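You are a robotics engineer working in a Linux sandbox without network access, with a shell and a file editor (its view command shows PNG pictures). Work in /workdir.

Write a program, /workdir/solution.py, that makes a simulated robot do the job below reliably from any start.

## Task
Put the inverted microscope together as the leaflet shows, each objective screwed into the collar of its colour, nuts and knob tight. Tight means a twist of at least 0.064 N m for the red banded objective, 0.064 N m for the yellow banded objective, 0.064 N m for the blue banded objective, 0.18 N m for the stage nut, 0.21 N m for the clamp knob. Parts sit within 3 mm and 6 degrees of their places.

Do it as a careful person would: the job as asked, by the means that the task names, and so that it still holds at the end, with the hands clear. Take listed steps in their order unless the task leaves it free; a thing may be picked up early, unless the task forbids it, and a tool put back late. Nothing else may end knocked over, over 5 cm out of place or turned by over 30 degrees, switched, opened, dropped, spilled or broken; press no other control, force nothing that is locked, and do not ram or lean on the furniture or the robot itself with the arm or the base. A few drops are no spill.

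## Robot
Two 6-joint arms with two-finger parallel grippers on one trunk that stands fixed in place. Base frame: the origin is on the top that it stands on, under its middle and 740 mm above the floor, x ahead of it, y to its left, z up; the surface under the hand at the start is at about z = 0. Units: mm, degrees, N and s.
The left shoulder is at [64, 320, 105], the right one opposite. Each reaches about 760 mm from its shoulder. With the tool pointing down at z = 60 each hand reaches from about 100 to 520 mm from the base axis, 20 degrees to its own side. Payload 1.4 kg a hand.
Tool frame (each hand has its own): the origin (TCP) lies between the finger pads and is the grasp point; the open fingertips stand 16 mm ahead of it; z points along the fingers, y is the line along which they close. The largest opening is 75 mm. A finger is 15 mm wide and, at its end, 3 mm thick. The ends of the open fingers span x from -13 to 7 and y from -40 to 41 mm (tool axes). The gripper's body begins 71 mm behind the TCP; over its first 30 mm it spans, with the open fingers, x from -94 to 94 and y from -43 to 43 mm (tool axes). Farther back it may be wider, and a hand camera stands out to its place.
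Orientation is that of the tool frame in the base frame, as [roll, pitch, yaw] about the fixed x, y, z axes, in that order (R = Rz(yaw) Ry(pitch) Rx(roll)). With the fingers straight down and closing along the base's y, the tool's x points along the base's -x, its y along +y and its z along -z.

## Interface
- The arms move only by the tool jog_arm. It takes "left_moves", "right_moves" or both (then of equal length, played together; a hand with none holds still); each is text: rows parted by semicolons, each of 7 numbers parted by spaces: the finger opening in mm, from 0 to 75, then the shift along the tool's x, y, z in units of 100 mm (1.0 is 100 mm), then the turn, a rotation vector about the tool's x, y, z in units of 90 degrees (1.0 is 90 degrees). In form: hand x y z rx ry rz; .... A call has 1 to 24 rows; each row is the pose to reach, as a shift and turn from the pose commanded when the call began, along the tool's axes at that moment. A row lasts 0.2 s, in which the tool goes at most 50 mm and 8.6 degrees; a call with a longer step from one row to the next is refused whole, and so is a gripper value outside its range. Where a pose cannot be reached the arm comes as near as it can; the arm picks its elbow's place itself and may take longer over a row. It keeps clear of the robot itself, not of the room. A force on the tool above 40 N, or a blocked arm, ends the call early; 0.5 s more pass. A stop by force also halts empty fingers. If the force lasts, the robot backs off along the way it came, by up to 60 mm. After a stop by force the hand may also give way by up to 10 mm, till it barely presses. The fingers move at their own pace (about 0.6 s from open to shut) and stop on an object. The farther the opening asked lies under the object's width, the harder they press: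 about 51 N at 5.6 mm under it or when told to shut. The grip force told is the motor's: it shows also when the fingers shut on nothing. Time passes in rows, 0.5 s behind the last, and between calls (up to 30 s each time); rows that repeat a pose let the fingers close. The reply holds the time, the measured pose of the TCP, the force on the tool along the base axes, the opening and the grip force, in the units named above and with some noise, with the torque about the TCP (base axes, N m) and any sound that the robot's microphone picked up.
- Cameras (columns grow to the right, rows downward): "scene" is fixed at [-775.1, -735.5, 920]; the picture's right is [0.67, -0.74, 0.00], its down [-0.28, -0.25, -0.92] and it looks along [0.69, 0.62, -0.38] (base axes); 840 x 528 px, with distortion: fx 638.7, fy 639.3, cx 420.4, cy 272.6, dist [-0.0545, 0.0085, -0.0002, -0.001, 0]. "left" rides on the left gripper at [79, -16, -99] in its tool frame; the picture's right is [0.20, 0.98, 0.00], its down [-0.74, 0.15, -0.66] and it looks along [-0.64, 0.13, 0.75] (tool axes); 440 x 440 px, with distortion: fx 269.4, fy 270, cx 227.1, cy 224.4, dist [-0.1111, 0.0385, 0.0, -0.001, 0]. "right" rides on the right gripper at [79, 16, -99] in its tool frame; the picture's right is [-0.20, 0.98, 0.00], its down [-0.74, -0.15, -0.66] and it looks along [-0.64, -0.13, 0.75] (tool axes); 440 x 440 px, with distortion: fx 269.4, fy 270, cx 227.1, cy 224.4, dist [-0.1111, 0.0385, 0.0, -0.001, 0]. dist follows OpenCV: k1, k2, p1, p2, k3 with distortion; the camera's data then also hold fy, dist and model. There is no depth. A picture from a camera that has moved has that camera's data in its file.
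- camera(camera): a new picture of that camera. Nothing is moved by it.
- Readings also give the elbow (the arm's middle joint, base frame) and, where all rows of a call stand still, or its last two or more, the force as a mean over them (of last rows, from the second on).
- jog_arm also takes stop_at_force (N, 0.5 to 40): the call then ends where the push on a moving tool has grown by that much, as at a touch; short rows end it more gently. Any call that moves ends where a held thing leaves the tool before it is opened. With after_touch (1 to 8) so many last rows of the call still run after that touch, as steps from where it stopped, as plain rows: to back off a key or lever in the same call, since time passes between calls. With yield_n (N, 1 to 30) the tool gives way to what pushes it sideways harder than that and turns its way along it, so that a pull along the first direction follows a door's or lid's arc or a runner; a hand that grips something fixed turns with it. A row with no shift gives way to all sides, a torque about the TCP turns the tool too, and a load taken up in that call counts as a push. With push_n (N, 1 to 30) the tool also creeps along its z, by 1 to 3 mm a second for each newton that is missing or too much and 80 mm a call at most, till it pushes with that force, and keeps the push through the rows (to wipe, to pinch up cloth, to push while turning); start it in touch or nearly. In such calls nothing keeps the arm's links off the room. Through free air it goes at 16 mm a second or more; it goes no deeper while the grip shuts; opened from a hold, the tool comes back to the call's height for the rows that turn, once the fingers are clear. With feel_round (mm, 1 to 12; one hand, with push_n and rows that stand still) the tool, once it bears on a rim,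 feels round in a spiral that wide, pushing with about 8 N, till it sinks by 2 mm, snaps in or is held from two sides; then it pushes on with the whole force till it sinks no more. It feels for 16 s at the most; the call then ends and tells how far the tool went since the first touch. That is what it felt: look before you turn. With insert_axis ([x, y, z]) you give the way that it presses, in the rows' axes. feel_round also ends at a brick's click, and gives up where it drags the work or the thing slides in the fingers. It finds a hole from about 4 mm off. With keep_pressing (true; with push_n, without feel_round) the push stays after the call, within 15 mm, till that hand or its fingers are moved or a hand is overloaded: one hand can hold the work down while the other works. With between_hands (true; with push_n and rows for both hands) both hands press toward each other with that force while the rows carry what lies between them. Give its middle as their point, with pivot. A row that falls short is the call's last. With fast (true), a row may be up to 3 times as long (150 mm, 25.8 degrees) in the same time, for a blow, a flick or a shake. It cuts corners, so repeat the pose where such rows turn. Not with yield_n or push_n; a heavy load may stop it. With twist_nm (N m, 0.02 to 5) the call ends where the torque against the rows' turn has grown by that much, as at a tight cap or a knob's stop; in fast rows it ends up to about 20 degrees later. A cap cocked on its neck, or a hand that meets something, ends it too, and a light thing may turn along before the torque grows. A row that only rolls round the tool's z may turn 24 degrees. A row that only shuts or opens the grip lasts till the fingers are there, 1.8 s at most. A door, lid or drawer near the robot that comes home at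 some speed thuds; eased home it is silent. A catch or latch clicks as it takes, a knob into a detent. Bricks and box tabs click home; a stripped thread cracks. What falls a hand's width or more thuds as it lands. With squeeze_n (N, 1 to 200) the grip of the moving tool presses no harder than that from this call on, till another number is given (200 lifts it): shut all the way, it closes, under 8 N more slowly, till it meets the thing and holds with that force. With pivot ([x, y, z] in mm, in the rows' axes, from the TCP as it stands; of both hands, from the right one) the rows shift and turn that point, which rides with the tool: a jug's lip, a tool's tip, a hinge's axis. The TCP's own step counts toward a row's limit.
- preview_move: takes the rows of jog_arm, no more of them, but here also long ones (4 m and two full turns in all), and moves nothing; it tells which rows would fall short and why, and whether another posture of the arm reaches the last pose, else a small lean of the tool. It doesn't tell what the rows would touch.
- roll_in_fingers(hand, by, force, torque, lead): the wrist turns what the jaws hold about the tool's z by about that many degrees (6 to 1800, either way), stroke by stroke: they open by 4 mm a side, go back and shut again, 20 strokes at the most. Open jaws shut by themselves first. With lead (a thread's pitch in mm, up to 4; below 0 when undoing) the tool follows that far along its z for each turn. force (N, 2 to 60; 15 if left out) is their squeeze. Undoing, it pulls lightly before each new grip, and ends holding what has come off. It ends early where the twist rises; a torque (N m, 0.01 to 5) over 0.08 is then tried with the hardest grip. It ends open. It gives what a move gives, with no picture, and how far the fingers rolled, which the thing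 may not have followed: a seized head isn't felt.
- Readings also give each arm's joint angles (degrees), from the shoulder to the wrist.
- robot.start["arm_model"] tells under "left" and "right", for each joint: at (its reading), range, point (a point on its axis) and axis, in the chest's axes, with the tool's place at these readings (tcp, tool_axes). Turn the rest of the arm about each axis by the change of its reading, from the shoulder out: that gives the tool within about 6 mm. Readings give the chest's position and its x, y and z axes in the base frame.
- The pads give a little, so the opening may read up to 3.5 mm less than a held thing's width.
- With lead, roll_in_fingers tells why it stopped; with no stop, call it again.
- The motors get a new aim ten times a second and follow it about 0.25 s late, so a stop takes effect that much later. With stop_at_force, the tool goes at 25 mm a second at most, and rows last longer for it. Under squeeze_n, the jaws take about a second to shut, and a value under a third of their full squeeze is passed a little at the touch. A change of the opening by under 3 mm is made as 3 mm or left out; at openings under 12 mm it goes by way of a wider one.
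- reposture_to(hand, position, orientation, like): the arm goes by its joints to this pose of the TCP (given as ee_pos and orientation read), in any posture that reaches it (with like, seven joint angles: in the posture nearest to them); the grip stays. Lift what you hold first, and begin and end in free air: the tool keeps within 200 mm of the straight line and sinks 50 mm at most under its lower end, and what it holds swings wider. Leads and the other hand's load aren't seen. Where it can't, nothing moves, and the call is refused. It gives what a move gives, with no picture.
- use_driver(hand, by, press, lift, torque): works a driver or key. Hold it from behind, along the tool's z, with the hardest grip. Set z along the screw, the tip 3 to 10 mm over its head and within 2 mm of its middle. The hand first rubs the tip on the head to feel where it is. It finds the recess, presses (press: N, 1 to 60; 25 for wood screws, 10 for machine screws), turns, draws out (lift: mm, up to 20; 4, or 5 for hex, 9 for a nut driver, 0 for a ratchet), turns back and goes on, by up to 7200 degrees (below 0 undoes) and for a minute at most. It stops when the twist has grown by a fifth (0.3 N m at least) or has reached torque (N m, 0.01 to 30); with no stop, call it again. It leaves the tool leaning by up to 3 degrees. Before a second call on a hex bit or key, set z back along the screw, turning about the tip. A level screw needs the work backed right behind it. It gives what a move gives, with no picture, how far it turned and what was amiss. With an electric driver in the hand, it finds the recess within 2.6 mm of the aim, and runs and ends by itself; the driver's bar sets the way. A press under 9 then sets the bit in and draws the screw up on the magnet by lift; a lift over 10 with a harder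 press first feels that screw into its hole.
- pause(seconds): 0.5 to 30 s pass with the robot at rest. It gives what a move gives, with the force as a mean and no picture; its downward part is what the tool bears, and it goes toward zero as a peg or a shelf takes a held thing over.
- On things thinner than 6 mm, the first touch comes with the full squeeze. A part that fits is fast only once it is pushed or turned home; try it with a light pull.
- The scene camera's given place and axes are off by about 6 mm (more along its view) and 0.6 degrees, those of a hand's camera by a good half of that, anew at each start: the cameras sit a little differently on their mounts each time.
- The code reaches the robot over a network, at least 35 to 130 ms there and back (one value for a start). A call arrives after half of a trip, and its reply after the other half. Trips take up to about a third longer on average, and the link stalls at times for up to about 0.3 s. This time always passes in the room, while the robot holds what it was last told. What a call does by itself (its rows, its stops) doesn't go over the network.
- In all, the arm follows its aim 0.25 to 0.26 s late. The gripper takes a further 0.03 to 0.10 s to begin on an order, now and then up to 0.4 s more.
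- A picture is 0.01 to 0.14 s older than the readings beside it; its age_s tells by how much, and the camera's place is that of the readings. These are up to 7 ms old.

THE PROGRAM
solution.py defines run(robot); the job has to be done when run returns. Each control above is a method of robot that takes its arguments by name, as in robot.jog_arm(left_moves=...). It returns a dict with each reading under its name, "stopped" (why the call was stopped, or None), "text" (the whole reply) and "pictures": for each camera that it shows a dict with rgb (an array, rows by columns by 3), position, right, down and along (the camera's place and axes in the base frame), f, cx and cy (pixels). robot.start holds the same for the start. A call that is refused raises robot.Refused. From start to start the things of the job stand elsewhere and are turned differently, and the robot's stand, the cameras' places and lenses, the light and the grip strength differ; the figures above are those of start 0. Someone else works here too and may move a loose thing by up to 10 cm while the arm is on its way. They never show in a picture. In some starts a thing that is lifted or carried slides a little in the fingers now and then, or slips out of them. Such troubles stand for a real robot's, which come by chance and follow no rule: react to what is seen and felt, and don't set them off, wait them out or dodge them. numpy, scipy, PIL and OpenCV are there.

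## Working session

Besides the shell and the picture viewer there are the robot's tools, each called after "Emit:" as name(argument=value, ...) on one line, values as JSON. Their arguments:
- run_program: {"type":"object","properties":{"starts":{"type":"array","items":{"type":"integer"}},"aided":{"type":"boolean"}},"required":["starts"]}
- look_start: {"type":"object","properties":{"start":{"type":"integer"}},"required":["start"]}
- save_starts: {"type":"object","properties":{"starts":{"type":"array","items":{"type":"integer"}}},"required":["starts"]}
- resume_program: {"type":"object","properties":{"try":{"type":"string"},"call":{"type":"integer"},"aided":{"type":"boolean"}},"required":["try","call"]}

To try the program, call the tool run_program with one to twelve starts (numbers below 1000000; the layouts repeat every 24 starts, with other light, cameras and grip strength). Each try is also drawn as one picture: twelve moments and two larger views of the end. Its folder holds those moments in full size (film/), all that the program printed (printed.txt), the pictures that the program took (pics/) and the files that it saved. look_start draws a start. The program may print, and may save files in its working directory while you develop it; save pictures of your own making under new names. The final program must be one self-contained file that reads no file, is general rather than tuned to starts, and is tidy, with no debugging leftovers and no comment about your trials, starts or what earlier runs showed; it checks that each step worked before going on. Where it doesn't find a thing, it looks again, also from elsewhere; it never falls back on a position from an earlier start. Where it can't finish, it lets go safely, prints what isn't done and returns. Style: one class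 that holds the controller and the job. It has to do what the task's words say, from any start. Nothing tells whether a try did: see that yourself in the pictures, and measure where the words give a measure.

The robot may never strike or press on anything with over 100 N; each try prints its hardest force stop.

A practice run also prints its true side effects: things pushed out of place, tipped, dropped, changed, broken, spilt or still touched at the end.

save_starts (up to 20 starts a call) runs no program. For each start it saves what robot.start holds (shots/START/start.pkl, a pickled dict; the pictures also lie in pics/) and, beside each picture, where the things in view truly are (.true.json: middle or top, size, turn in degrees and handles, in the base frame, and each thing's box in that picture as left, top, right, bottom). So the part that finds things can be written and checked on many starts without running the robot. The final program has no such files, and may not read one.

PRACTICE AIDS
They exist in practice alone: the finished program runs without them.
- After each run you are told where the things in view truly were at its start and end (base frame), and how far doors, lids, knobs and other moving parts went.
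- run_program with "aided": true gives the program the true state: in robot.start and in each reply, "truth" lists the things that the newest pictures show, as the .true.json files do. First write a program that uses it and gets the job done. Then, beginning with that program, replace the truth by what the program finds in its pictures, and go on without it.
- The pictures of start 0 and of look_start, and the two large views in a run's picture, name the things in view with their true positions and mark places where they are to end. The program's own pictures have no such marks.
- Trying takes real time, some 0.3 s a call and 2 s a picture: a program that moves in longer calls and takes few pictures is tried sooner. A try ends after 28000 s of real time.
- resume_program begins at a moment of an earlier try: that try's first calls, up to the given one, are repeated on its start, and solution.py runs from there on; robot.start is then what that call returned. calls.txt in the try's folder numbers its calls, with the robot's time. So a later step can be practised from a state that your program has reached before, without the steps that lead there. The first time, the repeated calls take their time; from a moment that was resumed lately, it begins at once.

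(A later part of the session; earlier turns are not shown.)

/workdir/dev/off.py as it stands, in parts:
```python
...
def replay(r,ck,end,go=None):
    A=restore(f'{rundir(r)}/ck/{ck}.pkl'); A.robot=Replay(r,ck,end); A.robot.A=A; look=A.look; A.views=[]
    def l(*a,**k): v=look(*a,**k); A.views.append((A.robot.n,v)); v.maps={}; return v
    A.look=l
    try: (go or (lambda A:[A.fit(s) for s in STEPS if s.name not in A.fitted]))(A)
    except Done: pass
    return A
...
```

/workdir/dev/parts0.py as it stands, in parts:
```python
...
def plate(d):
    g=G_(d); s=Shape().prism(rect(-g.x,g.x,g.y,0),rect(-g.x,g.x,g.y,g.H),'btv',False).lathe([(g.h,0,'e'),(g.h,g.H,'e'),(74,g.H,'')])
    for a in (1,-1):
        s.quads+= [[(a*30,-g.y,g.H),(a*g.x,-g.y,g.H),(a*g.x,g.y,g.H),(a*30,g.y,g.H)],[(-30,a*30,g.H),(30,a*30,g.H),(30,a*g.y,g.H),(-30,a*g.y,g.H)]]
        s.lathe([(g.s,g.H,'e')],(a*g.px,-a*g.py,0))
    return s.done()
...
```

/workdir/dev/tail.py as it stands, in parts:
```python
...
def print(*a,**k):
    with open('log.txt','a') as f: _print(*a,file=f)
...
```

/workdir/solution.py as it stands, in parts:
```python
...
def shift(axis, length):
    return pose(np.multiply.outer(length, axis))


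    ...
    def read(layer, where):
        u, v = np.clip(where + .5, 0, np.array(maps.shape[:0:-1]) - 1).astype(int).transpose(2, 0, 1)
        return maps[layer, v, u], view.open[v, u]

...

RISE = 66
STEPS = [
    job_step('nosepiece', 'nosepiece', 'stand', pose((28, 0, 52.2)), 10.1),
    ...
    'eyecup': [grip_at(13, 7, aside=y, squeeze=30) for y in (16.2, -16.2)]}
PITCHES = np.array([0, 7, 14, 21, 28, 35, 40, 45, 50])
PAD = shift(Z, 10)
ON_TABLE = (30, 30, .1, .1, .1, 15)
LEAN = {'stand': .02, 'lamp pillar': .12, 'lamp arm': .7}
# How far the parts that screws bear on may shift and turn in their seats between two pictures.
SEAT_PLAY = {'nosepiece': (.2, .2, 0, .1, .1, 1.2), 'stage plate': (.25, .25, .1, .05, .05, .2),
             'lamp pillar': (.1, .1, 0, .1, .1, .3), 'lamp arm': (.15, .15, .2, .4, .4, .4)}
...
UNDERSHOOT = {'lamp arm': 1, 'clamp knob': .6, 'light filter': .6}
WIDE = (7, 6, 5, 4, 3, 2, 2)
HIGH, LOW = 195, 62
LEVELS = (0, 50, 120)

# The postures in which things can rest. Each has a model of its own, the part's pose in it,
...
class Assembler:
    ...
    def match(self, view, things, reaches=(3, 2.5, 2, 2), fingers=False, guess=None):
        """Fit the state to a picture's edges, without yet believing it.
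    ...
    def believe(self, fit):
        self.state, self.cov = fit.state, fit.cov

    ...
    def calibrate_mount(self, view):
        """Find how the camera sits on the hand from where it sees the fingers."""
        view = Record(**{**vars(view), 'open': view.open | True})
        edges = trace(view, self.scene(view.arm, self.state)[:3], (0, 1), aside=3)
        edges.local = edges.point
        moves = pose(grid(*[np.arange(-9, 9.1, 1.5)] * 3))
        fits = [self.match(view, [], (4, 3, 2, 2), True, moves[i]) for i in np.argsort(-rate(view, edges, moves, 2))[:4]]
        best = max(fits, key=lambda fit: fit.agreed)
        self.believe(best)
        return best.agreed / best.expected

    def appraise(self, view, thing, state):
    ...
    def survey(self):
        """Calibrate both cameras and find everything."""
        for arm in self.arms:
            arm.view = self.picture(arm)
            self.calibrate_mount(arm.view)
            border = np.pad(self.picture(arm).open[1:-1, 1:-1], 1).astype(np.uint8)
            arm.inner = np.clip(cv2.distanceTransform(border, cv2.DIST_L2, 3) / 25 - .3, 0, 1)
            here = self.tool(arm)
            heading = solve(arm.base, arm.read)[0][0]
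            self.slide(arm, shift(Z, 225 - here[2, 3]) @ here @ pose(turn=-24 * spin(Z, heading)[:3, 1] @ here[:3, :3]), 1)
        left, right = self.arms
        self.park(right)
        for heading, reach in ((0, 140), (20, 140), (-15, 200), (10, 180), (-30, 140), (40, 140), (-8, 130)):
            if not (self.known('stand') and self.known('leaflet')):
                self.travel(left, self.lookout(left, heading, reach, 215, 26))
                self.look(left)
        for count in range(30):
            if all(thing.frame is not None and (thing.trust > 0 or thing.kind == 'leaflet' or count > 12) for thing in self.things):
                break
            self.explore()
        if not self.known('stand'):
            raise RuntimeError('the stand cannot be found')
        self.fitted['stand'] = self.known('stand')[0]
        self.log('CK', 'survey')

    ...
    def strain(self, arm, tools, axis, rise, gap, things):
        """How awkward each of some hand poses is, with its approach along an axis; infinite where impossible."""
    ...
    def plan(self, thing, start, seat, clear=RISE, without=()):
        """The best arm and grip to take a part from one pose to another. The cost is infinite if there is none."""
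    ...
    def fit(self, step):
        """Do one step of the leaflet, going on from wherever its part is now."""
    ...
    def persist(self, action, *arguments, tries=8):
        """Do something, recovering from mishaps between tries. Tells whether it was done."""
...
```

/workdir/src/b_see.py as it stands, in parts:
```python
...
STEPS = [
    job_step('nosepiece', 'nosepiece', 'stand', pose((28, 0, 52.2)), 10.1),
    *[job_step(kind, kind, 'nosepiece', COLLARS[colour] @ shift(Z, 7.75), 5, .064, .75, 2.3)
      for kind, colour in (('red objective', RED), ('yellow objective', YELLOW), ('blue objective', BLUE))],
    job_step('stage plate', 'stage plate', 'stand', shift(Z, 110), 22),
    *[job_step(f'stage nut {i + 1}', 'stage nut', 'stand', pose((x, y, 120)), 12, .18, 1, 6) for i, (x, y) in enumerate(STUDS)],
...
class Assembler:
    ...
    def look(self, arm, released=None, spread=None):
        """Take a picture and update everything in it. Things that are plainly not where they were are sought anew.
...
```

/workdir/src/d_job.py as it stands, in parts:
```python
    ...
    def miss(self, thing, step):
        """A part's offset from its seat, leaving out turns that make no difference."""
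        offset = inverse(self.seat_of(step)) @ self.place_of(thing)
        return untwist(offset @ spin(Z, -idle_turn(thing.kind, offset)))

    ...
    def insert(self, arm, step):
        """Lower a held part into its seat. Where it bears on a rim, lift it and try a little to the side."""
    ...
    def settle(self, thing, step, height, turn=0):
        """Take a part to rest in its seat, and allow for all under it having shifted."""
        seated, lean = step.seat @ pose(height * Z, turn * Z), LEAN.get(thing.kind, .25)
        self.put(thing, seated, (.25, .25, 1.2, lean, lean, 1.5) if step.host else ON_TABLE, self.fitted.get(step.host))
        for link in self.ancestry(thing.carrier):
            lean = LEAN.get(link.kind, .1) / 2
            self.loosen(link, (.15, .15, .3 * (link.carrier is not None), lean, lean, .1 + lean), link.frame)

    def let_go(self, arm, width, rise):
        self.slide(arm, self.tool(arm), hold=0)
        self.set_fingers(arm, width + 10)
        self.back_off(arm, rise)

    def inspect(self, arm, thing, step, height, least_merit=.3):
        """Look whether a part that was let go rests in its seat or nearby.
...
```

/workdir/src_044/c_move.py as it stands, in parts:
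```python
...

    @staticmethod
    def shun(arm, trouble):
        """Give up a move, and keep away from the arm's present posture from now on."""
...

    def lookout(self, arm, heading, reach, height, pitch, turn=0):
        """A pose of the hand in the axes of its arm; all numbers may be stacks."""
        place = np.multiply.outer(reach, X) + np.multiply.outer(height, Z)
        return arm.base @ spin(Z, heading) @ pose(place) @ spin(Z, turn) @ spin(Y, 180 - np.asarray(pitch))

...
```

```bash
cd /workdir; sed -n 261,480p src/d_job.py; echo ------; cat dev/tail.py; echo -----; cat dev/off.py; echo ----; cat dev/u6.py
```

```text
            lost = thing.part == step.kind and thing.frame is None and thing.last is not None
            if lost and norm((thing.last - seat[:3, 3])[:2]) < 50:
                thing.kind, thing.last, thing.proven = thing.part, None, False
                self.settle(thing, step, step.rest)
                self.give_way_to(arm)
                self.vantage(arm, carry(seat, [MODELS[thing.kind].centre]), [1])
                self.inspect(arm, thing, step, step.rest, .46)

    def sits(self, thing, step, height):
        miss = self.miss(thing, step)
        return norm(miss[:2]) < 2.5 and miss[2] < max(height + 2.2, 3.2 * bool(step.twist)) and norm(miss[3:]) < 5.5

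    # ------------------------------------------------------------ screwing

    def allow_play(self):
        """Allow for the part that a screw bears on, and those under it, having been dragged along."""
        bearer = [thing for thing in self.fitted.values() if thing.kind in SEAT_PLAY][-1]
        for link in self.ancestry(bearer)[:-1]:
            self.loosen(link, SEAT_PLAY[link.kind], link.frame)

    def screw(self, thing, step):
        """Turn a part home, stroke by stroke, until the wrist measures well over the torque that makes it tight."""
        plan = self.plan_strokes(thing)
        self.log('strokes', plan.arm.name, plan.cost, 'pitch', plan.pitch, 'stroke', plan.stroke)
        if not np.isfinite(plan.cost):
            raise RuntimeError(f'there is no room to turn the {step.name}')
        arm, width = plan.arm, plan.style.width
        self.allow_play()
        self.reach_for(thing, plan)
        height = self.miss(thing, step)[2]
        start = spin(Z, idle_turn(step.kind, inverse(self.seat_of(step)) @ self.place_of(thing))) @ plan.grip

        def sweep(begin, end, drop, **options):
            turns = np.linspace(begin, end, 3 + int(abs(end - begin) / 6))
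            way = self.reading_for(arm, self.seat_of(step) @ shift(Z, height - drop) @ spin(Z, -turns) @ start)
            stopped = self.follow(arm, np.array([arm.aim, *way[1:]]), **options)
            offset = inverse(self.seat_of(step)) @ self.tool(arm) @ inverse(start)
            return stopped, (60 - idle_turn(step.kind, offset)) % 360 - 60

        total, enough = 0, step.twist + .15
        for count in range(int(600 * step.rest / step.lead / plan.stroke) + 5):
            arm.opening, far = width - 4, height > 1.2 + step.lead * plan.stroke / 360
            stopped, turned = sweep(0, plan.stroke - 12, 1, pace=2 if far else 1.2, hold=0, fast=bool(far),
                                    twist_nm=.6 * step.twist + (.15 if far else .05))
            total += turned
            self.log('stroke', count, round(total), height, (inverse(self.seat_of(step)) @ self.tool(arm) @ inverse(start))[:3, 3], arm.force, arm.torque[2], arm.gap)
            if arm.gap < width - 3.3:
                raise RuntimeError(f'the fingers missed the {step.name}')
            if stopped:
                arm.opening, nudge, torques = 0, 1.2 + 14 * step.twist, [0]
                for angle in np.arange(turned, min(turned + 11 * nudge, plan.stroke), nudge):
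                    turned = sweep(angle, angle + nudge, 0, hold=2)[1]
                    torques = [torques[-1], arm.torque[2]]
                    self.log('   tighten', turned, arm.torque)
                    if (sum(torques) + min(torques)) / 3 > enough:
                        self.log('CK', step.name, 'tight')
                        self.let_go(arm, width, 25)
                        self.allow_play()
                        thing.tight = True
                        return self.inspect(arm, thing, step, 0)
                enough = max(enough - .02 * (not far), step.twist + .08)
            drop = min(step.lead * turned / 360, max(height, 0))
            height -= drop
            thing.frame = thing.frame @ shift(Z, -drop)
            arm.opening = width + 10
            sweep(turned, 0, 0, pace=2.4, hold=1, fast=True)
            if count % 3 == 2:
                self.loosen(thing, (0, 0, 1, 0, 0, 0), thing.frame)
                self.allow_play()
                self.look(arm)
                arm.aim, height = arm.read, self.miss(thing, step)[2]
                self.log('  seen', self.miss(thing, step))
        raise RuntimeError(f'the {step.name} does not come tight')

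    # ------------------------------------------------------------ the whole job

    def move_aside(self, thing, planner, limit=np.inf):
        """Move a part to the free spot from which a planner finds it easiest to go on, if that costs less than a limit."""
        here, spots = self.place_of(thing), self.free_spots(thing, self.arms[0])[:180:3]
        onward = np.array([planner(spot).cost for spot in spots])
        plans = {i: self.plan(thing, here, spots[i]) for i in np.argsort(onward)[:16] if onward[i] < limit - 10}
        best = min(plans, key=lambda i: plans[i].cost + 2 * onward[i], default=None)
        if best is None or plans[best].cost >= limit:
            return False
        self.log('relay', thing.kind, untwist(spots[best]), limit, onward[best])
        self.take(thing, plans[best])
        self.place(thing, table_step(thing.kind, spots[best]), plans[best])
        self.log('CK', thing.kind, 'relayed')
        return True

    def make_room(self, thing):
        """Move aside a loose neighbour that is in the way of a part's grips. Tells whether there was one."""
        def onward(other):
            return lambda start: self.plan(other, start, start) if norm((start - here)[:3, 3]) > 150 else Record(cost=np.inf)

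        here = self.place_of(thing)
        loose = [other for other in self.others(thing) if other.carrier is None and other.kind in GRIPS]
        plan = self.plan(thing, here, here, without=loose)
        if np.isinf(plan.cost):
            return False
        near = [other for other in loose if norm((self.place_of(other) - here)[:3, 3]) < 250]
        alone = [other for other in near if np.isfinite(self.plan(thing, here, here, without=[other]).cost)]
        jointly = [other for other in near if np.isinf(self.strain(plan.arm, (here @ plan.grip)[None], Z, plan.rise, plan.gap, [other]))]
        return any(self.move_aside(other, onward(other)) for other in alone + jointly)

    def relay(self, thing, planner):
        """The plan that a planner makes for a part. If that is awkward, the part or its neighbours are first moved."""
        for _ in range(4):
            plan = planner(self.place_of(thing))
            if plan.cost > 60 and self.move_aside(thing, planner, plan.cost):
                plan = planner(self.place_of(thing))
            if np.isfinite(plan.cost):
                return plan
            here = self.place_of(thing)
            if np.isinf(self.plan(thing, here, here).cost) and not self.make_room(thing):
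                break
        raise RuntimeError(f'there is no grip for the {thing.kind}')

    def stand_up(self, thing):
        """Tip a fallen part by a quarter turn toward upright, and put it on the table again."""
        plan = self.relay(thing, lambda start: self.plan_tipping(thing, start))
        self.take(thing, plan)
        part = inverse(self.tool(plan.arm)) @ self.place_of(thing) @ POSTURES[thing.kind].rest
        thing.kind = POSTURES[thing.kind].nearer
        frames = part @ spin(Z, [0] if thing.kind == thing.part else np.arange(360)) @ inverse(POSTURES[thing.kind].rest)
        self.put(thing, frames[frames[:, 2, 2].argmin()], (1, .3, 1, .7, 2, .7), plan.arm, PAD)
        self.set_down(plan.arm)
        self.log('CK', thing.kind, 'tipped')

    def fit(self, step):
        """Do one step of the leaflet, going on from wherever its part is now."""
        def candidates():
            return [thing for thing in self.known(step.kind) if not any(thing is done for done in self.fitted.values())]

        if self.known('stand'):
            self.seek_in_seat(step)
        for count in range(25):
            settled = all(thing.frame is not None for thing in self.things) and any(thing.trust > 0 for thing in candidates())
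            if candidates() and self.known('stand') and (settled or count > 4):
                break
            for thing in self.things:
                thing.fell |= thing.frame is None and count > 5
            self.explore()
        if not candidates():
            raise RuntimeError(f'the {step.name} cannot be found')
        thing = max(candidates(), key=lambda thing: (thing.carrier is not None, thing.trust, thing.kind == thing.part))
        while thing.kind != thing.part:
            self.stand_up(thing)
        if not (thing.tight or self.sits(thing, step, step.rest)):
            plan = self.relay(thing, lambda start: self.plan(thing, start, self.seat_of(step), step.clear))
            self.take(thing, plan)
            self.place(thing, step, plan)
        if step.twist:
            self.log('CK', step.name, 'on thread')
            self.screw(thing, step)
        self.fitted[step.name] = thing
        self.log('CK', step.name, 'done')

    def set_down(self, arm):
        """Put a held part on a near and roomy spot that its grip allows, as level as it allows."""
        thing, others = arm.held, self.others(arm.held)
        spots, grip = self.free_spots(thing, arm)[:600], inverse(self.place_of(thing)) @ self.tool(arm)
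        crowding = 800 / self.distance_to(others, carry(spots, cover(MODELS[thing.kind], np.eye(4))[:, :3])).min(1)
        for angle in sorted(range(-60, 61, 5), key=abs):
            step, tilt = table_step(thing.kind, None), pose(turn=angle * grip[:3, 1])
            step.tilt = shift(Z, max(0, -cover(MODELS[thing.kind], tilt)[:, 2].min())) @ tilt
            tools = spots @ step.tilt @ grip
            cost = self.strain(arm, tools, Z, RISE, arm.width + 10, others)
            if np.isfinite(cost).any():
                cost += 200 / np.clip(self.room(arm, self.joints_for(arm, tools)[0], arm.width + 10, others, -99), 1, 40)
                step.seat = spots[np.argmin(cost + crowding + norm(tools[:, :3, 3] - self.tool(arm)[:3, 3]) / 30)]
                self.log('set down', angle, cost.min())
                return self.place(thing, step, Record(arm=arm, seated=grip))
        raise RuntimeError(f'there is no place to put the {thing.kind} down')

    def recover(self):
        """Get both hands empty and into free air."""
        self.note(self.robot.pause(seconds=1))
        for arm in self.arms:
            arm.aim = arm.read
            self.check_load(arm)
            if not arm.held and not arm.parked:
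                self.set_fingers(arm, max(arm.opening, arm.gap + 10 * (arm.opening < arm.gap)))
            if arm.way_out is not None:
                self.back_off(arm, 10 + max((arm.entry - self.tool(arm))[:3, 3] @ arm.way_out, 10))
            if arm.held:
                self.set_down(arm)

    def persist(self, action, *arguments, tries=8):
        """Do something, recovering from mishaps between tries. Tells whether it was done."""
        for attempt in range(tries):
            try:
                if attempt:
                    self.recover()
                action(*arguments)
                return True
            except (RuntimeError, ValueError, self.robot.Refused) as trouble:
                self.log('CK', 'TROUBLE', trouble)
                print(f'Trouble: {trouble}.')
        return False

    def withdraw(self):
        for arm in self.arms:
            self.park(arm)

    def assemble(self):
        if self.fitted or self.persist(self.survey):
            for step in STEPS:
                if step.name not in self.fitted and not self.persist(self.fit, step):
                    break
        self.persist(self.recover, tries=2)
        self.persist(self.withdraw)
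        undone = [step.name for step in STEPS if step.name not in self.fitted]
        print('Not done: ' + ', '.join(undone) + '.' if undone else 'The microscope is put together.')


def run(robot):
    Assembler(robot).assemble()
------


# ================= development only =================
import os, pickle, time, traceback
np.set_printoptions(precision=2, suppress=True, linewidth=200)
_print=print
def print(*a,**k):
    with open('log.txt','a') as f: _print(*a,file=f)
class Proxy:
    def __init__(s, robot, n=0):
        s.r=robot; s.start=robot.start; s.Refused=robot.Refused; s.n=n; s.t=robot.start.get('t',0); s.replies=[]
    def __getattr__(s, name):
        def call(**kw):
            o=getattr(s.r,name)(**kw); s.n+=1; s.t=o.get('t',s.t); s.last=o
            s.replies.append((s.n,name,kw,{k:v for k,v in o.items() if k!='pictures'}))
            ex=[x for x in o['text'].split('\n') if x.strip() and not x.startswith(('stops so far','left_','right_','t:','chest','left joints','right joints'))]
            if name!='camera' and (ex or o['stopped']): print(f'   [{s.n}] TEXT',[x[:110] for x in ex] or o['stopped'])
            return o
        return call
def overlay_(A,view,scale=2):
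    im=cv2.resize((np.clip(view.image/np.percentile(view.image[:250],95)*.85,0,1)**.8*255).astype('uint8'),None,fx=scale,fy=scale,interpolation=cv2.INTER_CUBIC)
    sc=A.scene(view.arm,A.state); e=trace(view,sc,range(len(sc)),4)
    for u in (e.pixel+.5)*scale-.5: cv2.circle(im,(int(u[0]*16),int(u[1]*16)),12,(255,0,255),-1,cv2.LINE_AA,4)
    return np.ascontiguousarray(im[:400*scale][::-1,::-1,::-1])
def dump_(A,path):
    d={k:v for k,v in vars(A).items() if k!='robot'}
    for arm in A.arms:
        if hasattr(arm,'view'): arm.view.maps={}
    pickle.dump((A.robot.n,d),open(path,'wb'))
LOOKS=[]; SHORT={k:(p.part.split()[0] if 'objective' in k else p.part.split()[-1])+('' if k==p.part else '~' if 'its' in k else '^') for k,p in POSTURES.items()}
def log_(A,*w):
    n=A.robot.n
    if w[0]=='look':
        os.makedirs('ov',exist_ok=True); cv2.imwrite(f'ov/{n:04d}.jpg',overlay_(A,w[1]),[1,88]); v=w[1]; w=w[:1]+w[2:]
        LOOKS.append(dict(n=n,arm=v.arm.name,gap=v.arm.gap,cam=A.camera(v.arm),tool=A.tool(v.arm),read=v.arm.read,things=[(t.kind,A.place_of(t),'hand' if A.is_arm(t.carrier) else t.carrier and t.carrier.kind,v.merit.get(id(t))) for t in A.known()]))
    if w[:2]==('CK','TROUBLE') and isinstance(w[2],ValueError): print(traceback.format_exc()[-700:])
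    if w[0]=='CK':
        os.makedirs('ck',exist_ok=True); dump_(A,f'ck/{n}.pkl')
    w=[' '.join(f'{SHORT[k]}{round(100*m)}' for k,m in x) if isinstance(x,list) and x and isinstance(x[0],tuple) else x for x in w]
    print(f'[{n} {A.robot.t:.0f}s]',*[round(float(x),2) if isinstance(x,(float,np.floating)) else str(x).replace('\n','') for x in w])
Assembler.log=log_
def run(robot):
    t=time.time(); res=None
    if robot.start.get('t',0)>0 or 'arm_model' not in robot.start:
        L=[l.split() for l in open('/workdir/dev/resume.txt') if l.strip()]; C=[pickle.load(open(l[0],'rb')) for l in L]
        k=np.argmin([sum(norm(a.read[:3,3]-robot.start[a.name+'_ee_pos']) for a in c[1]['arms']) for c in C]); res=L[k]
        n,d=C[k]; A=Assembler.__new__(Assembler); vars(A).update(d); A.robot=Proxy(robot,n); print('resumed',res)
        for th in A.things: vars(th).setdefault('part',th.kind); vars(th).setdefault('fell',False); vars(th).setdefault('last',None); vars(th).setdefault('proven',th.trust>1)
        for a in A.arms: vars(a).setdefault('least_gap',getattr(a,'width',0)-6); vars(a).setdefault('entry',shift(Z,60)@A.tool(a))
    if not res: A=Assembler(Proxy(robot))
    try:
        if res and len(res)>1: exec(open(res[1]).read(),{**globals(),'A':A})
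        elif os.path.exists('/workdir/dev/script.py'): exec(open('/workdir/dev/script.py').read(),{**globals(),'A':A})
        else: A.assemble()
    except Exception: print(traceback.format_exc()[-900:]); _print(traceback.format_exc()[-120:])
    pickle.dump(A.robot.replies,open('replies.pkl','wb')); dump_(A,'end.pkl'); pickle.dump(LOOKS,open('looks.pkl','wb'))
    for th in A.known(): print('END',th.kind,untwist(A.place_of(th)),th.carrier.kind if th.carrier is not None and not A.is_arm(th.carrier) else '')
    _print('real time',round(time.time()-t),'cpu',round(time.process_time()))
-----
import sys,pickle,time,os
import numpy as np
np.set_printoptions(precision=2,suppress=True,linewidth=180)
for f in sorted(os.listdir('/workdir/src')):
    if f[0] in 'abcd' and f.endswith('.py'): SRC=globals().get('SRC','')+open('/workdir/src/'+f).read()
open('/tmp/sol.py','w').write(SRC); sys.path.insert(0,'/tmp')
from sol import *
import sol
def overlay(A,view,scale=2,gain=1.3,extra=(),state=None,box=(0,0,440,400),text=''):
    im=cv2.resize((np.clip(view.image/255*gain,0,1)**.8*255).astype('uint8'),None,fx=scale,fy=scale,interpolation=cv2.INTER_CUBIC)
    st=A.state if state is None else state
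    sc=A.scene(view.arm,st)+[(MODELS[k],inverse(A.camera(view.arm,st))@T) for k,T in extra]
    e=trace(view,sc,range(len(sc)),3)
    for u,o in zip((e.pixel+.5)*scale-.5,e.owner): cv2.circle(im,(int(u[0]*16),int(u[1]*16)),12,(255,0,255) if o<len(sc)-len(extra) else (255,255,0),-1,cv2.LINE_AA,4)
    im=np.ascontiguousarray(im[int(box[1]*scale):int(box[3]*scale),int(box[0]*scale):int(box[2]*scale)][::-1,::-1]); cv2.putText(im,text,(3,14),0,.5,(255,255,0)); return im
def save(name,ims,cols=2):
    h=max(i.shape[0] for i in ims); w=max(i.shape[1] for i in ims); M=np.zeros((h*((len(ims)+cols-1)//cols),w*cols,3),'uint8')
    for k,i in enumerate(ims): M[h*(k//cols):h*(k//cols)+i.shape[0],w*(k%cols):w*(k%cols)+i.shape[1]]=i
    cv2.imwrite(name,M[:,:,::-1])
class Fake:
    def __init__(s,start): s.start=start; s.next=start
    def camera(s,camera): return s.next
import json,glob,copy
def rundir(r): return sorted(glob.glob(f'/workdir/runs/{r}*'))[-1]
import functools
@functools.cache
def replies(r): return pickle.load(open(rundir(r)+'/replies.pkl','rb'))
def picfile(r,n):
    cams=[x[0] for x in replies(r) if x[1]=='camera']; fs=sorted(glob.glob(f'{rundir(r)}/pics/*.png'),key=lambda f:int(f.split('/')[-1].split('_')[0]))
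    return fs[len(fs)-len(cams)+cams.index(n)]
def shot(r,n):
    f=picfile(r,n); d=json.load(open(f[:-4]+'.json')); d['rgb']=cv2.imread(f)[:,:,::-1]; return {'pictures':{f.split('_')[-1][:-4]:d}}
def restore(path):
    n,d=pickle.load(open(path,'rb')); A=Assembler.__new__(Assembler); vars(A).update(d); A.robot=Fake(None)
    for t in A.things: vars(t).setdefault('part',t.kind); vars(t).setdefault('fell',False); vars(t).setdefault('last',None); vars(t).setdefault('proven',t.trust>1)
    for a in A.arms: vars(a).setdefault('entry',shift(Z,60)@A.tool(a))
    return A
def _log(A,*w):
    if VERB[0]: print(*[round(float(x),2) if isinstance(x,(float,np.floating)) else ' '.join(f'{k.split()[-1]}{100*m:.0f}' for k,m in x) if isinstance(x,list) and x and isinstance(x[0],tuple) else x for x in w if not isinstance(x,Record)])
VERB=[1]; Assembler.log=_log
def feed(A,r,n):
    """make the next picture be call n of run r"""
    R={x[0]:x for x in replies(r)}; k=max([k for k in R if k<n and 'left_finger_gap' in R[k][3]],default=None)
    if k: A.note(R[k][3])
    A.robot.next=shot(r,n); return A.arms[R[n][2]['camera']=='right']
def merits(A,view): return ' '.join(f"{t.kind}:{100*view.merit[id(t)]:.0f}" for t in A.known() if id(t) in view.merit)
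class Done(Exception): pass
class Replay:
    """gives the recorded replies, whatever is asked; raises Done after call `end`"""
    Refused=KeyError
    def __init__(s,r,n,end): s.r,s.n,s.end=r,n,end; s.R={x[0]:x for x in replies(r)}; s.last=[x[3] for x in replies(r) if x[0]<=n and x[1]!='camera'][-1]
    def jog_arm(s,**k):
        if s.R[s.n+1][1]!='camera': s.n+=1; s.last=s.R[s.n][3]
        return s.last
    pause=jog_arm
    def camera(s,camera):
        while s.R[s.n+1][1]!='camera': s.jog_arm(); s.A.note(s.last)
        s.n+=1
        if s.n>s.end: raise Done
        return shot(s.r,s.n)
def replay(r,ck,end,go=None):
    A=restore(f'{rundir(r)}/ck/{ck}.pkl'); A.robot=Replay(r,ck,end); A.robot.A=A; look=A.look; A.views=[]
    def l(*a,**k): v=look(*a,**k); A.views.append((A.robot.n,v)); v.maps={}; return v
    A.look=l
    try: (go or (lambda A:[A.fit(s) for s in STEPS if s.name not in A.fitted]))(A)
    except Done: pass
    return A
def fresh(r,end=10**6):
    """an Assembler at the start of run r, fed by its recorded replies"""
    d=rundir(r); E=pickle.load(open(d+'/end.pkl','rb'))[1]; R=replies(r); first=[x[3] for x in R if x[1]=='jog_arm'][0]
    st=dict(first); st['chest position']=[0,0,0]; st['arm_model']={a.name:{'point':[a.base[:3,3]]} for a in E['arms']}; st['pictures']={}
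    for a in E['arms']:
        p=json.load(open(f'{d}/pics/000_{a.name}.json')); st['pictures'][a.name]=p
        T=Assembler.camera_pose(p)@inverse(a.mount); st[a.name+'_ee_pos']=T[:3,3]; st[a.name+'_orientation']=Rotation.from_matrix(T[:3,:3]).as_euler('xyz',degrees=True)
    rob=Replay.__new__(Replay); rob.r,rob.n,rob.end=r,0,end; rob.R={x[0]:x for x in R}; rob.last=st; rob.start=st
    A=Assembler(rob); rob.A=A; look=A.look; A.views=[]
    def l(*a,**k): v=look(*a,**k); A.views.append((rob.n,v)); v.maps={}; return v
    A.look=l; return A
def until(f,*a):
    try: f(*a)
    except Done: pass
----
from off import *
r='040_start26'
A=restore(f'{rundir(r)}/ck/422.pkl')
for n in (425,428,432,434):
    t=time.process_time(); A.look(feed(A,r,n)); print(round(time.process_time()-t,1))
A=replay('040_start24',28 if 0 else sorted(int(f[:-4]) for f in os.listdir(rundir('040_start24')+'/ck'))[0],130)
```

```bash
cd /workdir; grep -n -E "CK|inspected|TEXT" runs/044_start29*/log.txt | grep -n -B3 -A12 "lamp pillar brought" | cut -c1-170; grep -n "self.log" src/*.py | wc -l; awk 'length>130 && !/self.log/ {print FILENAME": "FNR": "length}' src/*.py
```

```text
47-396:[447 1001s] CK culture dish brought
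48-406:[457 1015s] inspected [ 0.01  0.08  0.46 -0.11 -0.02  0.  ] 0.7
49-407:[457 1015s] CK culture dish done
50:422:[474 1061s] CK lamp pillar brought
51-460:[509 1117s] inspected [-0.68  0.03 41.1  -0.01 -0.5   0.34] 0.54
52-465:[514 1125s] inspected [ 0. -0.  0.  0. -0. -0.] 0.4
53-470:[518 1130s] inspected [ 0.  0.  0.  0.  0. -0.] 0.4
54-471:[518 1130s] CK lamp pillar done
55-482:[532 1160s] CK lamp arm brought
56-487:   [537] TEXT ['stopped in row 17 (left hand): the force on the tool passed its limit at 40 N (the readings are from after the']
57-503:[551 1198s] inspected [ 0.08 -0.09 -0.02  0.01 -1.63  0.43] 0.63
58-504:[551 1198s] CK lamp arm done
59-516:[562 1223s] CK clamp knob brought
60-525:[572 1236s] inspected [-0.01  0.13  5.36  0.06  0.   -0.  ] 0.78
61-526:[572 1236s] CK clamp knob on thread
62-576:   [642] TEXT ['stopped in row 12 (left hand): the torque grew by the amount asked; the commanded pose is now the measured one']
31
src/c_move.py: 247: 132
src/d_job.py: 363: 137
```

```bash
cd /workdir/dev; cat > u12.py <<'EOF'
from off import *
r='044_start29'
def go(A):
    step=[s for s in STEPS if s.name=='lamp pillar'][0]
    arm=A.arms[0]; thing=arm.held
    A.vantage=lambda arm,*a: A.look(arm)
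    try:
        A.insert(arm,step)
        A.settle(thing,step,step.rest,A.miss(thing,step)[5]); arm.held=None
        A.let_go(arm,arm.width,max(step.clear,25))
        A.inspect(arm,thing,step,step.rest)
        print('ok')
    except RuntimeError as e: print('ERR',e, A.miss(thing,step))
A=replay(r,474,519,go)
EOF
ulimit -v 2500000; PYTHONPATH=. timeout 250 python3 u12.py 2>&1 | tail -22 | cut -c1-220; sed -n 422,470p ../runs/044_start29*/log.txt | cut -c1-200
```

```text
Traceback (most recent call last):
  File "/workdir/dev/u12.py", line 1, in <module>
    from off import *
  File "/workdir/dev/off.py", line 7, in <module>
    from sol import *
  File "/tmp/sol.py", line 10, in <module>
    import cv2
ModuleNotFoundError: No module named 'cv2'
[474 1061s] CK lamp pillar brought
[476 1064s] look right 429/477 s9 plate84 nut58 ring41 pillar66 condenser74 housing76 eyepiece68
[476 1064s] lined [ 0.09  0.49 54.11 -0.1  -0.65 -0.25]
[477 1067s]   above [ 1.36 -0.46 52.7  -0.1  -0.67 -0.28] [2.5 4.6 0.2]
[478 1069s] pecked [0. 0. 0.] [-0.17  0.41 48.    0.32  0.31 -0.15] [1.2 3.1 2.5]
[479 1070s] pressed [-0.98 -0.35 46.05 -0.09  0.54 -0.12] [-2.5 -5.4  3.2] [ 3.28 -0.4   3.33 -0.31  0.87 -0.04]
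[480 1072s] pressed [-1.28 -1.31 45.05 -0.02  0.73 -0.  ] [ -4.4 -12.    2.1] [ 6.98 -1.25  5.11 -0.26  1.6  -0.08]
[481 1074s] pressed [-2.13 -1.78 43.72 -0.27  0.96  0.29] [ -6.  -11.9   4.4] [11.4  -1.81  5.22  0.2   2.54 -0.12]
[482 1076s] pressed [-2.1  -1.72 43.11 -0.1   0.95  0.37] [ -6.  -12.1   5.7] [16.31 -2.32  5.82  0.59  3.48  0.01]
[483 1078s] pressed [-2.99 -1.66 42.2   0.02  1.15  0.51] [ -4.1 -10.7  11.1] [21.31 -3.03  5.7   1.03  4.61  0.32]
[484 1078s] slip lamp pillar [ 1.83 -0.1  -1.92  0.03  0.3  -0.05] 1.14
[484 1078s] look right 229/277 s33 plate37 nut33 ring22 pillar60 condenser48 housing69 eyepiece66
[484 1078s] seen [ 0.07  1.04 46.45  0.72 -0.54  0.17]
[487 1082s] look right 400/447 s28 plate84 nut55 ring40 pillar61 condenser72 housing71 eyepiece66
[487 1082s] lined [-0.45  0.3  54.05  0.32 -0.16  0.31]
[488 1085s]   above [-0.12 -0.36 52.88  0.13  0.08  0.02] [ 2.3  4.2 -0.5]
[489 1087s] pecked [0. 0. 0.] [-0.33  0.04 47.7   0.09  0.19  0.  ] [2.4 3.1 2. ]
[490 1088s] pressed [-0.19 -0.27 46.78 -0.14  0.33  0.11] [-1.9 -3.8  6. ] [ 3.97 -0.13  3.54  0.15  0.5   0.03]
[491 1090s] pressed [-2.14 -2.   45.84 -0.21  1.02 -0.16] [ -4.7 -10.9   4.7] [ 7.61 -1.61  5.32  0.23  1.52 -0.26]
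[492 1092s] pressed [-3.11 -1.36 44.9  -0.18  0.92  0.06] [-3.8 -9.5 10.4] [12.97 -1.98  4.69  0.44  2.44 -0.39]
[493 1092s] look right 391/468 s24 plate82 nut54 ring40 pillar51 condenser67 housing70 eyepiece63
[493 1092s] seen [-2.76  1.35 47.76 -0.05  1.06 -0.31]
[496 1096s] look right 368/434 s11 plate83 nut55 ring40 pillar54 condenser74 housing71 eyepiece68
[496 1096s] lined [-2.88  0.57 59.09 -0.    0.51 -0.17]
[497 1099s]   above [ 1.16 -2.43 50.67 -0.55 -0.37 -0.17] [3.  3.9 0. ]
[498 1101s] pecked [-0.71 -0.15 -0.  ] [ 0.04 -0.87 47.23 -0.14 -0.19 -0.02] [2.6 4.5 0.4]
[499 1102s] pressed [ 0.25  0.25 46.26  0.16  0.52 -0.15] [-2.2 -3.3  4.6] [ 3.56  0.71  3.34 -0.14  0.34 -0.08]
[500 1104s] pressed [-0.29 -1.3  45.16  0.24  0.73  0.06] [-3.8 -7.4  7.6] [ 6.34 -0.07  6.04 -0.19  1.07  0.12]
[501 1106s] pressed [-3.31 -1.53 44.27 -0.14  0.95  0.11] [-5.6 -9.7  5.1] [11.62 -0.07  5.71  0.05  2.02  0.07]
[502 1108s] pressed [-5.02 -1.2  42.26 -0.07  1.44 -0.09] [-2.9 -4.2  5.9] [16.54  0.41  3.5   0.12  3.47 -0.09]
[503 1110s] pressed [-4.42 -0.84 40.83  0.18  0.9  -0.28] [-5.8 -6.9  1.7] [21.48  0.07  2.55 -0.14  4.42 -0.16]
[504 1112s] pressed [-3.22  0.48 39.64  0.25  1.01 -0.46] [-1.8 -3.1  9.1] [26.32  1.68  1.79 -0.59  5.48 -0.26]
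[505 1112s] slip lamp pillar [ 0.56 -0.22 -1.16  0.08  0.9   0.01] 1.15
[505 1112s] look right 412/473 s9 plate82 nut51 ring38 pillar58 housing69 eyepiece69
[505 1112s] seen [-0.3   0.23 41.3   0.66 -1.09 -0.46]
[509 1117s] slip lamp pillar [ 0.   -0.   41.12 -0.   -0.    0.13] 3.86
[509 1117s] far lamp pillar 0.6 0.29 0.29 0.06 [-0.05 -0.04 41.66 -0.02  0.01  0.27]
[509 1117s] look right 73/121 s7 pillar54
[509 1117s] inspected [-0.68  0.03 41.1  -0.01 -0.5   0.34] 0.54
[509 1117s] travel right [[ 59.  29.  43.  51.  24. -16.] [ 55.  21.  51.  48.  31. -19.] [  0.  23.  68.  83.  -3.  17.]] 11 [18.7 80. ] 20
[512 1125s] look right 24/27 s7 arm80
[513 1125s] look right 0/0 s0 []
[514 1125s] look right 0/0 s0 []
[514 1125s] inspected [ 0. -0.  0.  0. -0. -0.] 0.4
[514 1125s] travel right [[  0.  23.  67.  84.  -2.  16.] [ 16. -12. 112.  55.  -1.   3.]] 1 [80. 80.] 20
[516 1130s] look right 95/109 s6 arm83
[517 1130s] look right 0/0 s0 []
[518 1130s] look right 0/0 s0 []
[518 1130s] inspected [ 0.  0.  0.  0.  0. -0.] 0.4
```

```bash
cd /workdir/dev; sed -i 's/arm=A.arms\[0\]; thing=arm.held/arm=[a for a in A.arms if a.held][0]; thing=arm.held/' u12.py; ulimit -v 2500000; timeout 250 python3 u12.py 2>&1 | tail -16 | cut -c1-220
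```

```text
slip lamp pillar [ 0.56 -0.22 -1.16  0.08  0.9   0.01] 1.15
look right 412/473 s9 plate82 nut51 ring38 pillar58 housing69 eyepiece69
seen [-0.3   0.23 41.3   0.66 -1.09 -0.46]
slip lamp pillar [-0.   -0.   41.12  0.   -0.    0.13] 3.86
far lamp pillar 0.6 0.29 0.29 0.06 [-0.05 -0.04 41.66 -0.02  0.01  0.27]
look right 73/121 s7 pillar54
inspected [-0.68  0.03 41.1  -0.01 -0.5   0.34] 0.54
look right 24/27 s7 arm80
look right 0/0 s0 []
look right 0/0 s0 []
inspected [ 0. -0.  0.  0. -0.  0.] 0
look right 95/109 s6 arm83
look right 0/0 s0 []
look right 0/0 s0 []
inspected [ 0.  0.  0. -0.  0.  0.] 0
ERR the lamp pillar does not sit well [-0.68  0.03 41.1  -0.01 -0.5   0.34]
```

```bash
cd /workdir/dev; cat > fix2.py <<'EOF'
import re
def sub(letter, old, new):
    import glob
    f=glob.glob(f'/workdir/src/{letter}_*.py')[0]; s=open(f).read()
    assert s.count(old)==1,(old,s.count(old)); open(f,'w').write(s.replace(old,new))
sub('d',"        total, enough = 0, step.twist + .15\n","        enough = step.twist + .15\n")
sub('d',"            total += turned\n","")
sub('d',"self.log('stroke', count, round(total), height,","self.log('stroke', count, round(turned), height,")
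sub('d',"""                    if (sum(torques) + min(torques)) / 3 > enough:
""","""                    torque = (sum(torques) + min(torques)) / 3
                    if torque > enough:
                        print(f'The {step.name} is tight: the wrist reads {torque:.2f} N m.')
""")
sub('d',"""        jointly = [other for other in near if np.isinf(self.strain(plan.arm, (here @ plan.grip)[None], Z, plan.rise, plan.gap, [other]))]
""","""        tool = (here @ plan.grip)[None]
        jointly = [other for other in near if np.isinf(self.strain(plan.arm, tool, Z, plan.rise, plan.gap, [other]))]
""")
sub('c',"""            if all(thing.frame is not None and (thing.trust > 0 or thing.kind == 'leaflet' or count > 12) for thing in self.things):
""","""            if all(thing.frame is not None and (thing.trust > 0 or thing.kind == 'leaflet' or count > 12)
                   for thing in self.things):
""")
sub('b',"""        best = max(fits, key=lambda fit: fit.agreed)
        self.believe(best)
        return best.agreed / best.expected
""","""        self.believe(max(fits, key=lambda fit: fit.agreed))
""")
sub('b',"""RISE = 66
STEPS""","""# How far a part is lifted straight up before it travels.
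RISE = 66
STEPS""")
sub('b',"""PITCHES = np.array([0, 7, 14, 21, 28, 35, 40, 45, 50])
PAD = shift(Z, 10)
ON_TABLE = (30, 30, .1, .1, .1, 15)
LEAN =""","""PITCHES = np.array([0, 7, 14, 21, 28, 35, 40, 45, 50])
# The middle of the finger pads, in the tool's axes.
PAD = shift(Z, 10)
# Spread of a roughly known pose on the table, and how far seated parts may lean.
ON_TABLE = (30, 30, .1, .1, .1, 15)
LEAN =""")
sub('b',"""WIDE = (7, 6, 5, 4, 3, 2, 2)
HIGH, LOW = 195, 62
LEVELS = (0, 50, 120)
""","""# Reach in pixels of each stage of a wide edge match.
WIDE = (7, 6, 5, 4, 3, 2, 2)
# Travelling heights before and after the tall things are found.
HIGH, LOW = 195, 62
# Heights at which a fallen part can lie: the table, the stand's deck and the stage plate.
LEVELS = (0, 50, 120)
""")
EOF
python3 fix2.py
cat > final.py <<'EOF'
import glob,ast,re,builtins
s=''.join(open(f).read() for f in sorted(glob.glob('/workdir/src/[a-d]_*.py')))
s=''.join(l for l in s.splitlines(True) if not l.lstrip().startswith('self.log('))
assert 'self.log' not in s
old='if self.fitted or self.persist(self.survey):'; assert s.count(old)==1
s=s.replace(old,'if self.persist(self.survey):')
old='if step.name not in self.fitted and not self.persist(self.fit, step):'; assert s.count(old)==1
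s=s.replace(old,'if not self.persist(self.fit, step):')
t=ast.parse(s)
open('/workdir/solution.py','w').write(s)
# unused locals, arguments, globals, methods and record fields
for f in ast.walk(t):
    if isinstance(f,ast.FunctionDef):
        st={n.id for n in ast.walk(f) if isinstance(n,ast.Name) and isinstance(n.ctx,ast.Store)}|{a.arg for a in f.args.args}
        ld={n.id for n in ast.walk(f) if isinstance(n,ast.Name) and isinstance(n.ctx,ast.Load)}
        if st-ld-{'_'}: print('unused in',f.name,st-ld-{'_'})
        if len(re.findall(r'\b'+f.name+r'\b',s))<2 and f.name not in('run','__init__'): print('unused def',f.name)
loads={n.id for n in ast.walk(t) if isinstance(n,ast.Name) and isinstance(n.ctx,ast.Load)}
for n in t.body:
    if isinstance(n,ast.Assign):
        for m in ast.walk(n):
            if isinstance(m,ast.Name) and isinstance(m.ctx,ast.Store) and m.id not in loads: print('unused global',m.id)
attrs={n.attr for n in ast.walk(t) if isinstance(n,ast.Attribute) and isinstance(n.ctx,ast.Load)}
for n in ast.walk(t):
    if isinstance(n,ast.Call) and getattr(n.func,'id','')=='Record':
        for k in n.keywords:
            if k.arg and k.arg not in attrs: print('unused field',k.arg,n.lineno)
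    if isinstance(n,ast.Attribute) and isinstance(n.ctx,ast.Store) and n.attr not in attrs: print('unused attr',n.attr,n.lineno)
print(len(s.splitlines()),'lines; longest',max(map(len,s.splitlines())), '; open():', 'open(' in s)
EOF
python3 final.py; cd /workdir; python3 -c "import solution; print('imports')"; grep -n -E "#" solution.py | cut -c1-170; rm -rf __pycache__
```

```text
unused in lookout {'self'}
1889 lines; longest 130 ; open(): False
imports
19:# ---------------------------------------------------------------- poses
75:# ---------------------------------------------------------------- models
77:# Colour of each material against the table's: log red/green, log blue/green and
78:# log brightness, then the spread of the hue and of the brightness.
313:# ---------------------------------------------------------------- the arms
315:# Each joint's place in the frame before it, and its axis: heading, shoulder,
316:# elbow, wrist pitch, wrist side, roll.
322:# An arm's errors, as slices of its share of the filter's state: a small shift
323:# and turn ahead of each joint and of the tool, each joint's gain, bend and
324:# sag, the camera's mount, each joint's play, and the drift that none of these explain.
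332:# All places are reckoned from the left arm's foot, so the right one's takes up the errors of both.
383:# Balls of the links: the joint whose frame carries each, its place there and its radius.
412:# ---------------------------------------------------------------- pictures
574:# ---------------------------------------------------------------- the job
577:# Turn about its own axis after which a thing looks the same (others: any turn).
594:# How far a part is lifted straight up before it travels.
644:# The middle of the finger pads, in the tool's axes.
646:# Spread of a roughly known pose on the table, and how far seated parts may lean.
649:# How far the parts that screws bear on may shift and turn in their seats between two pictures.
652:# A leaning hand gives way outward at a touch, so parts with little lead-in are aimed this much short of their seat.
654:# Reach in pixels of each stage of a wide edge match.
656:# Travelling heights before and after the tall things are found.
658:# Heights at which a fallen part can lie: the table, the stand's deck and the stage plate.
661:# The postures in which things can rest. Each has a model of its own, the part's pose in it,
662:# and the posture that is a quarter turn nearer to upright.
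739:    # ------------------------------------------------------------ the filter
828:    # ------------------------------------------------------------ seeing
1181:    # ------------------------------------------------------------ moving
1352:    # ------------------------------------------------------------ searching
1433:    # ------------------------------------------------------------ choosing grips
1503:    # ------------------------------------------------------------ picking up
1558:    # ------------------------------------------------------------ putting on
1694:    # ------------------------------------------------------------ screwing
1752:    # ------------------------------------------------------------ the whole job
```

```bash
cd /workdir/dev; python3 - <<'EOF'
f='/workdir/src/c_move.py'; s=open(f).read()
old="    def lookout(self, arm, heading, reach, height, pitch, turn=0):"
assert s.count(old)==1
open(f,'w').write(s.replace(old,"    @staticmethod\n    def lookout(arm, heading, reach, height, pitch, turn=0):"))
EOF
python3 final.py; cd /workdir; rm -rf src_045; cp -r src src_045; cp solution.py dev/solution_045.py; tail -32 solution.py
```

```text
1890 lines; longest 130 ; open(): False
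            if arm.held:
                self.set_down(arm)

    def persist(self, action, *arguments, tries=8):
        """Do something, recovering from mishaps between tries. Tells whether it was done."""
        for attempt in range(tries):
            try:
                if attempt:
                    self.recover()
                action(*arguments)
                return True
            except (RuntimeError, ValueError, self.robot.Refused) as trouble:
                print(f'Trouble: {trouble}.')
        return False

    def withdraw(self):
        for arm in self.arms:
            self.park(arm)

    def assemble(self):
        if self.persist(self.survey):
            for step in STEPS:
                if not self.persist(self.fit, step):
                    break
        self.persist(self.recover, tries=2)
        self.persist(self.withdraw)
        undone = [step.name for step in STEPS if step.name not in self.fitted]
        print('Not done: ' + ', '.join(undone) + '.' if undone else 'The microscope is put together.')


def run(robot):
    Assembler(robot).assemble()
```

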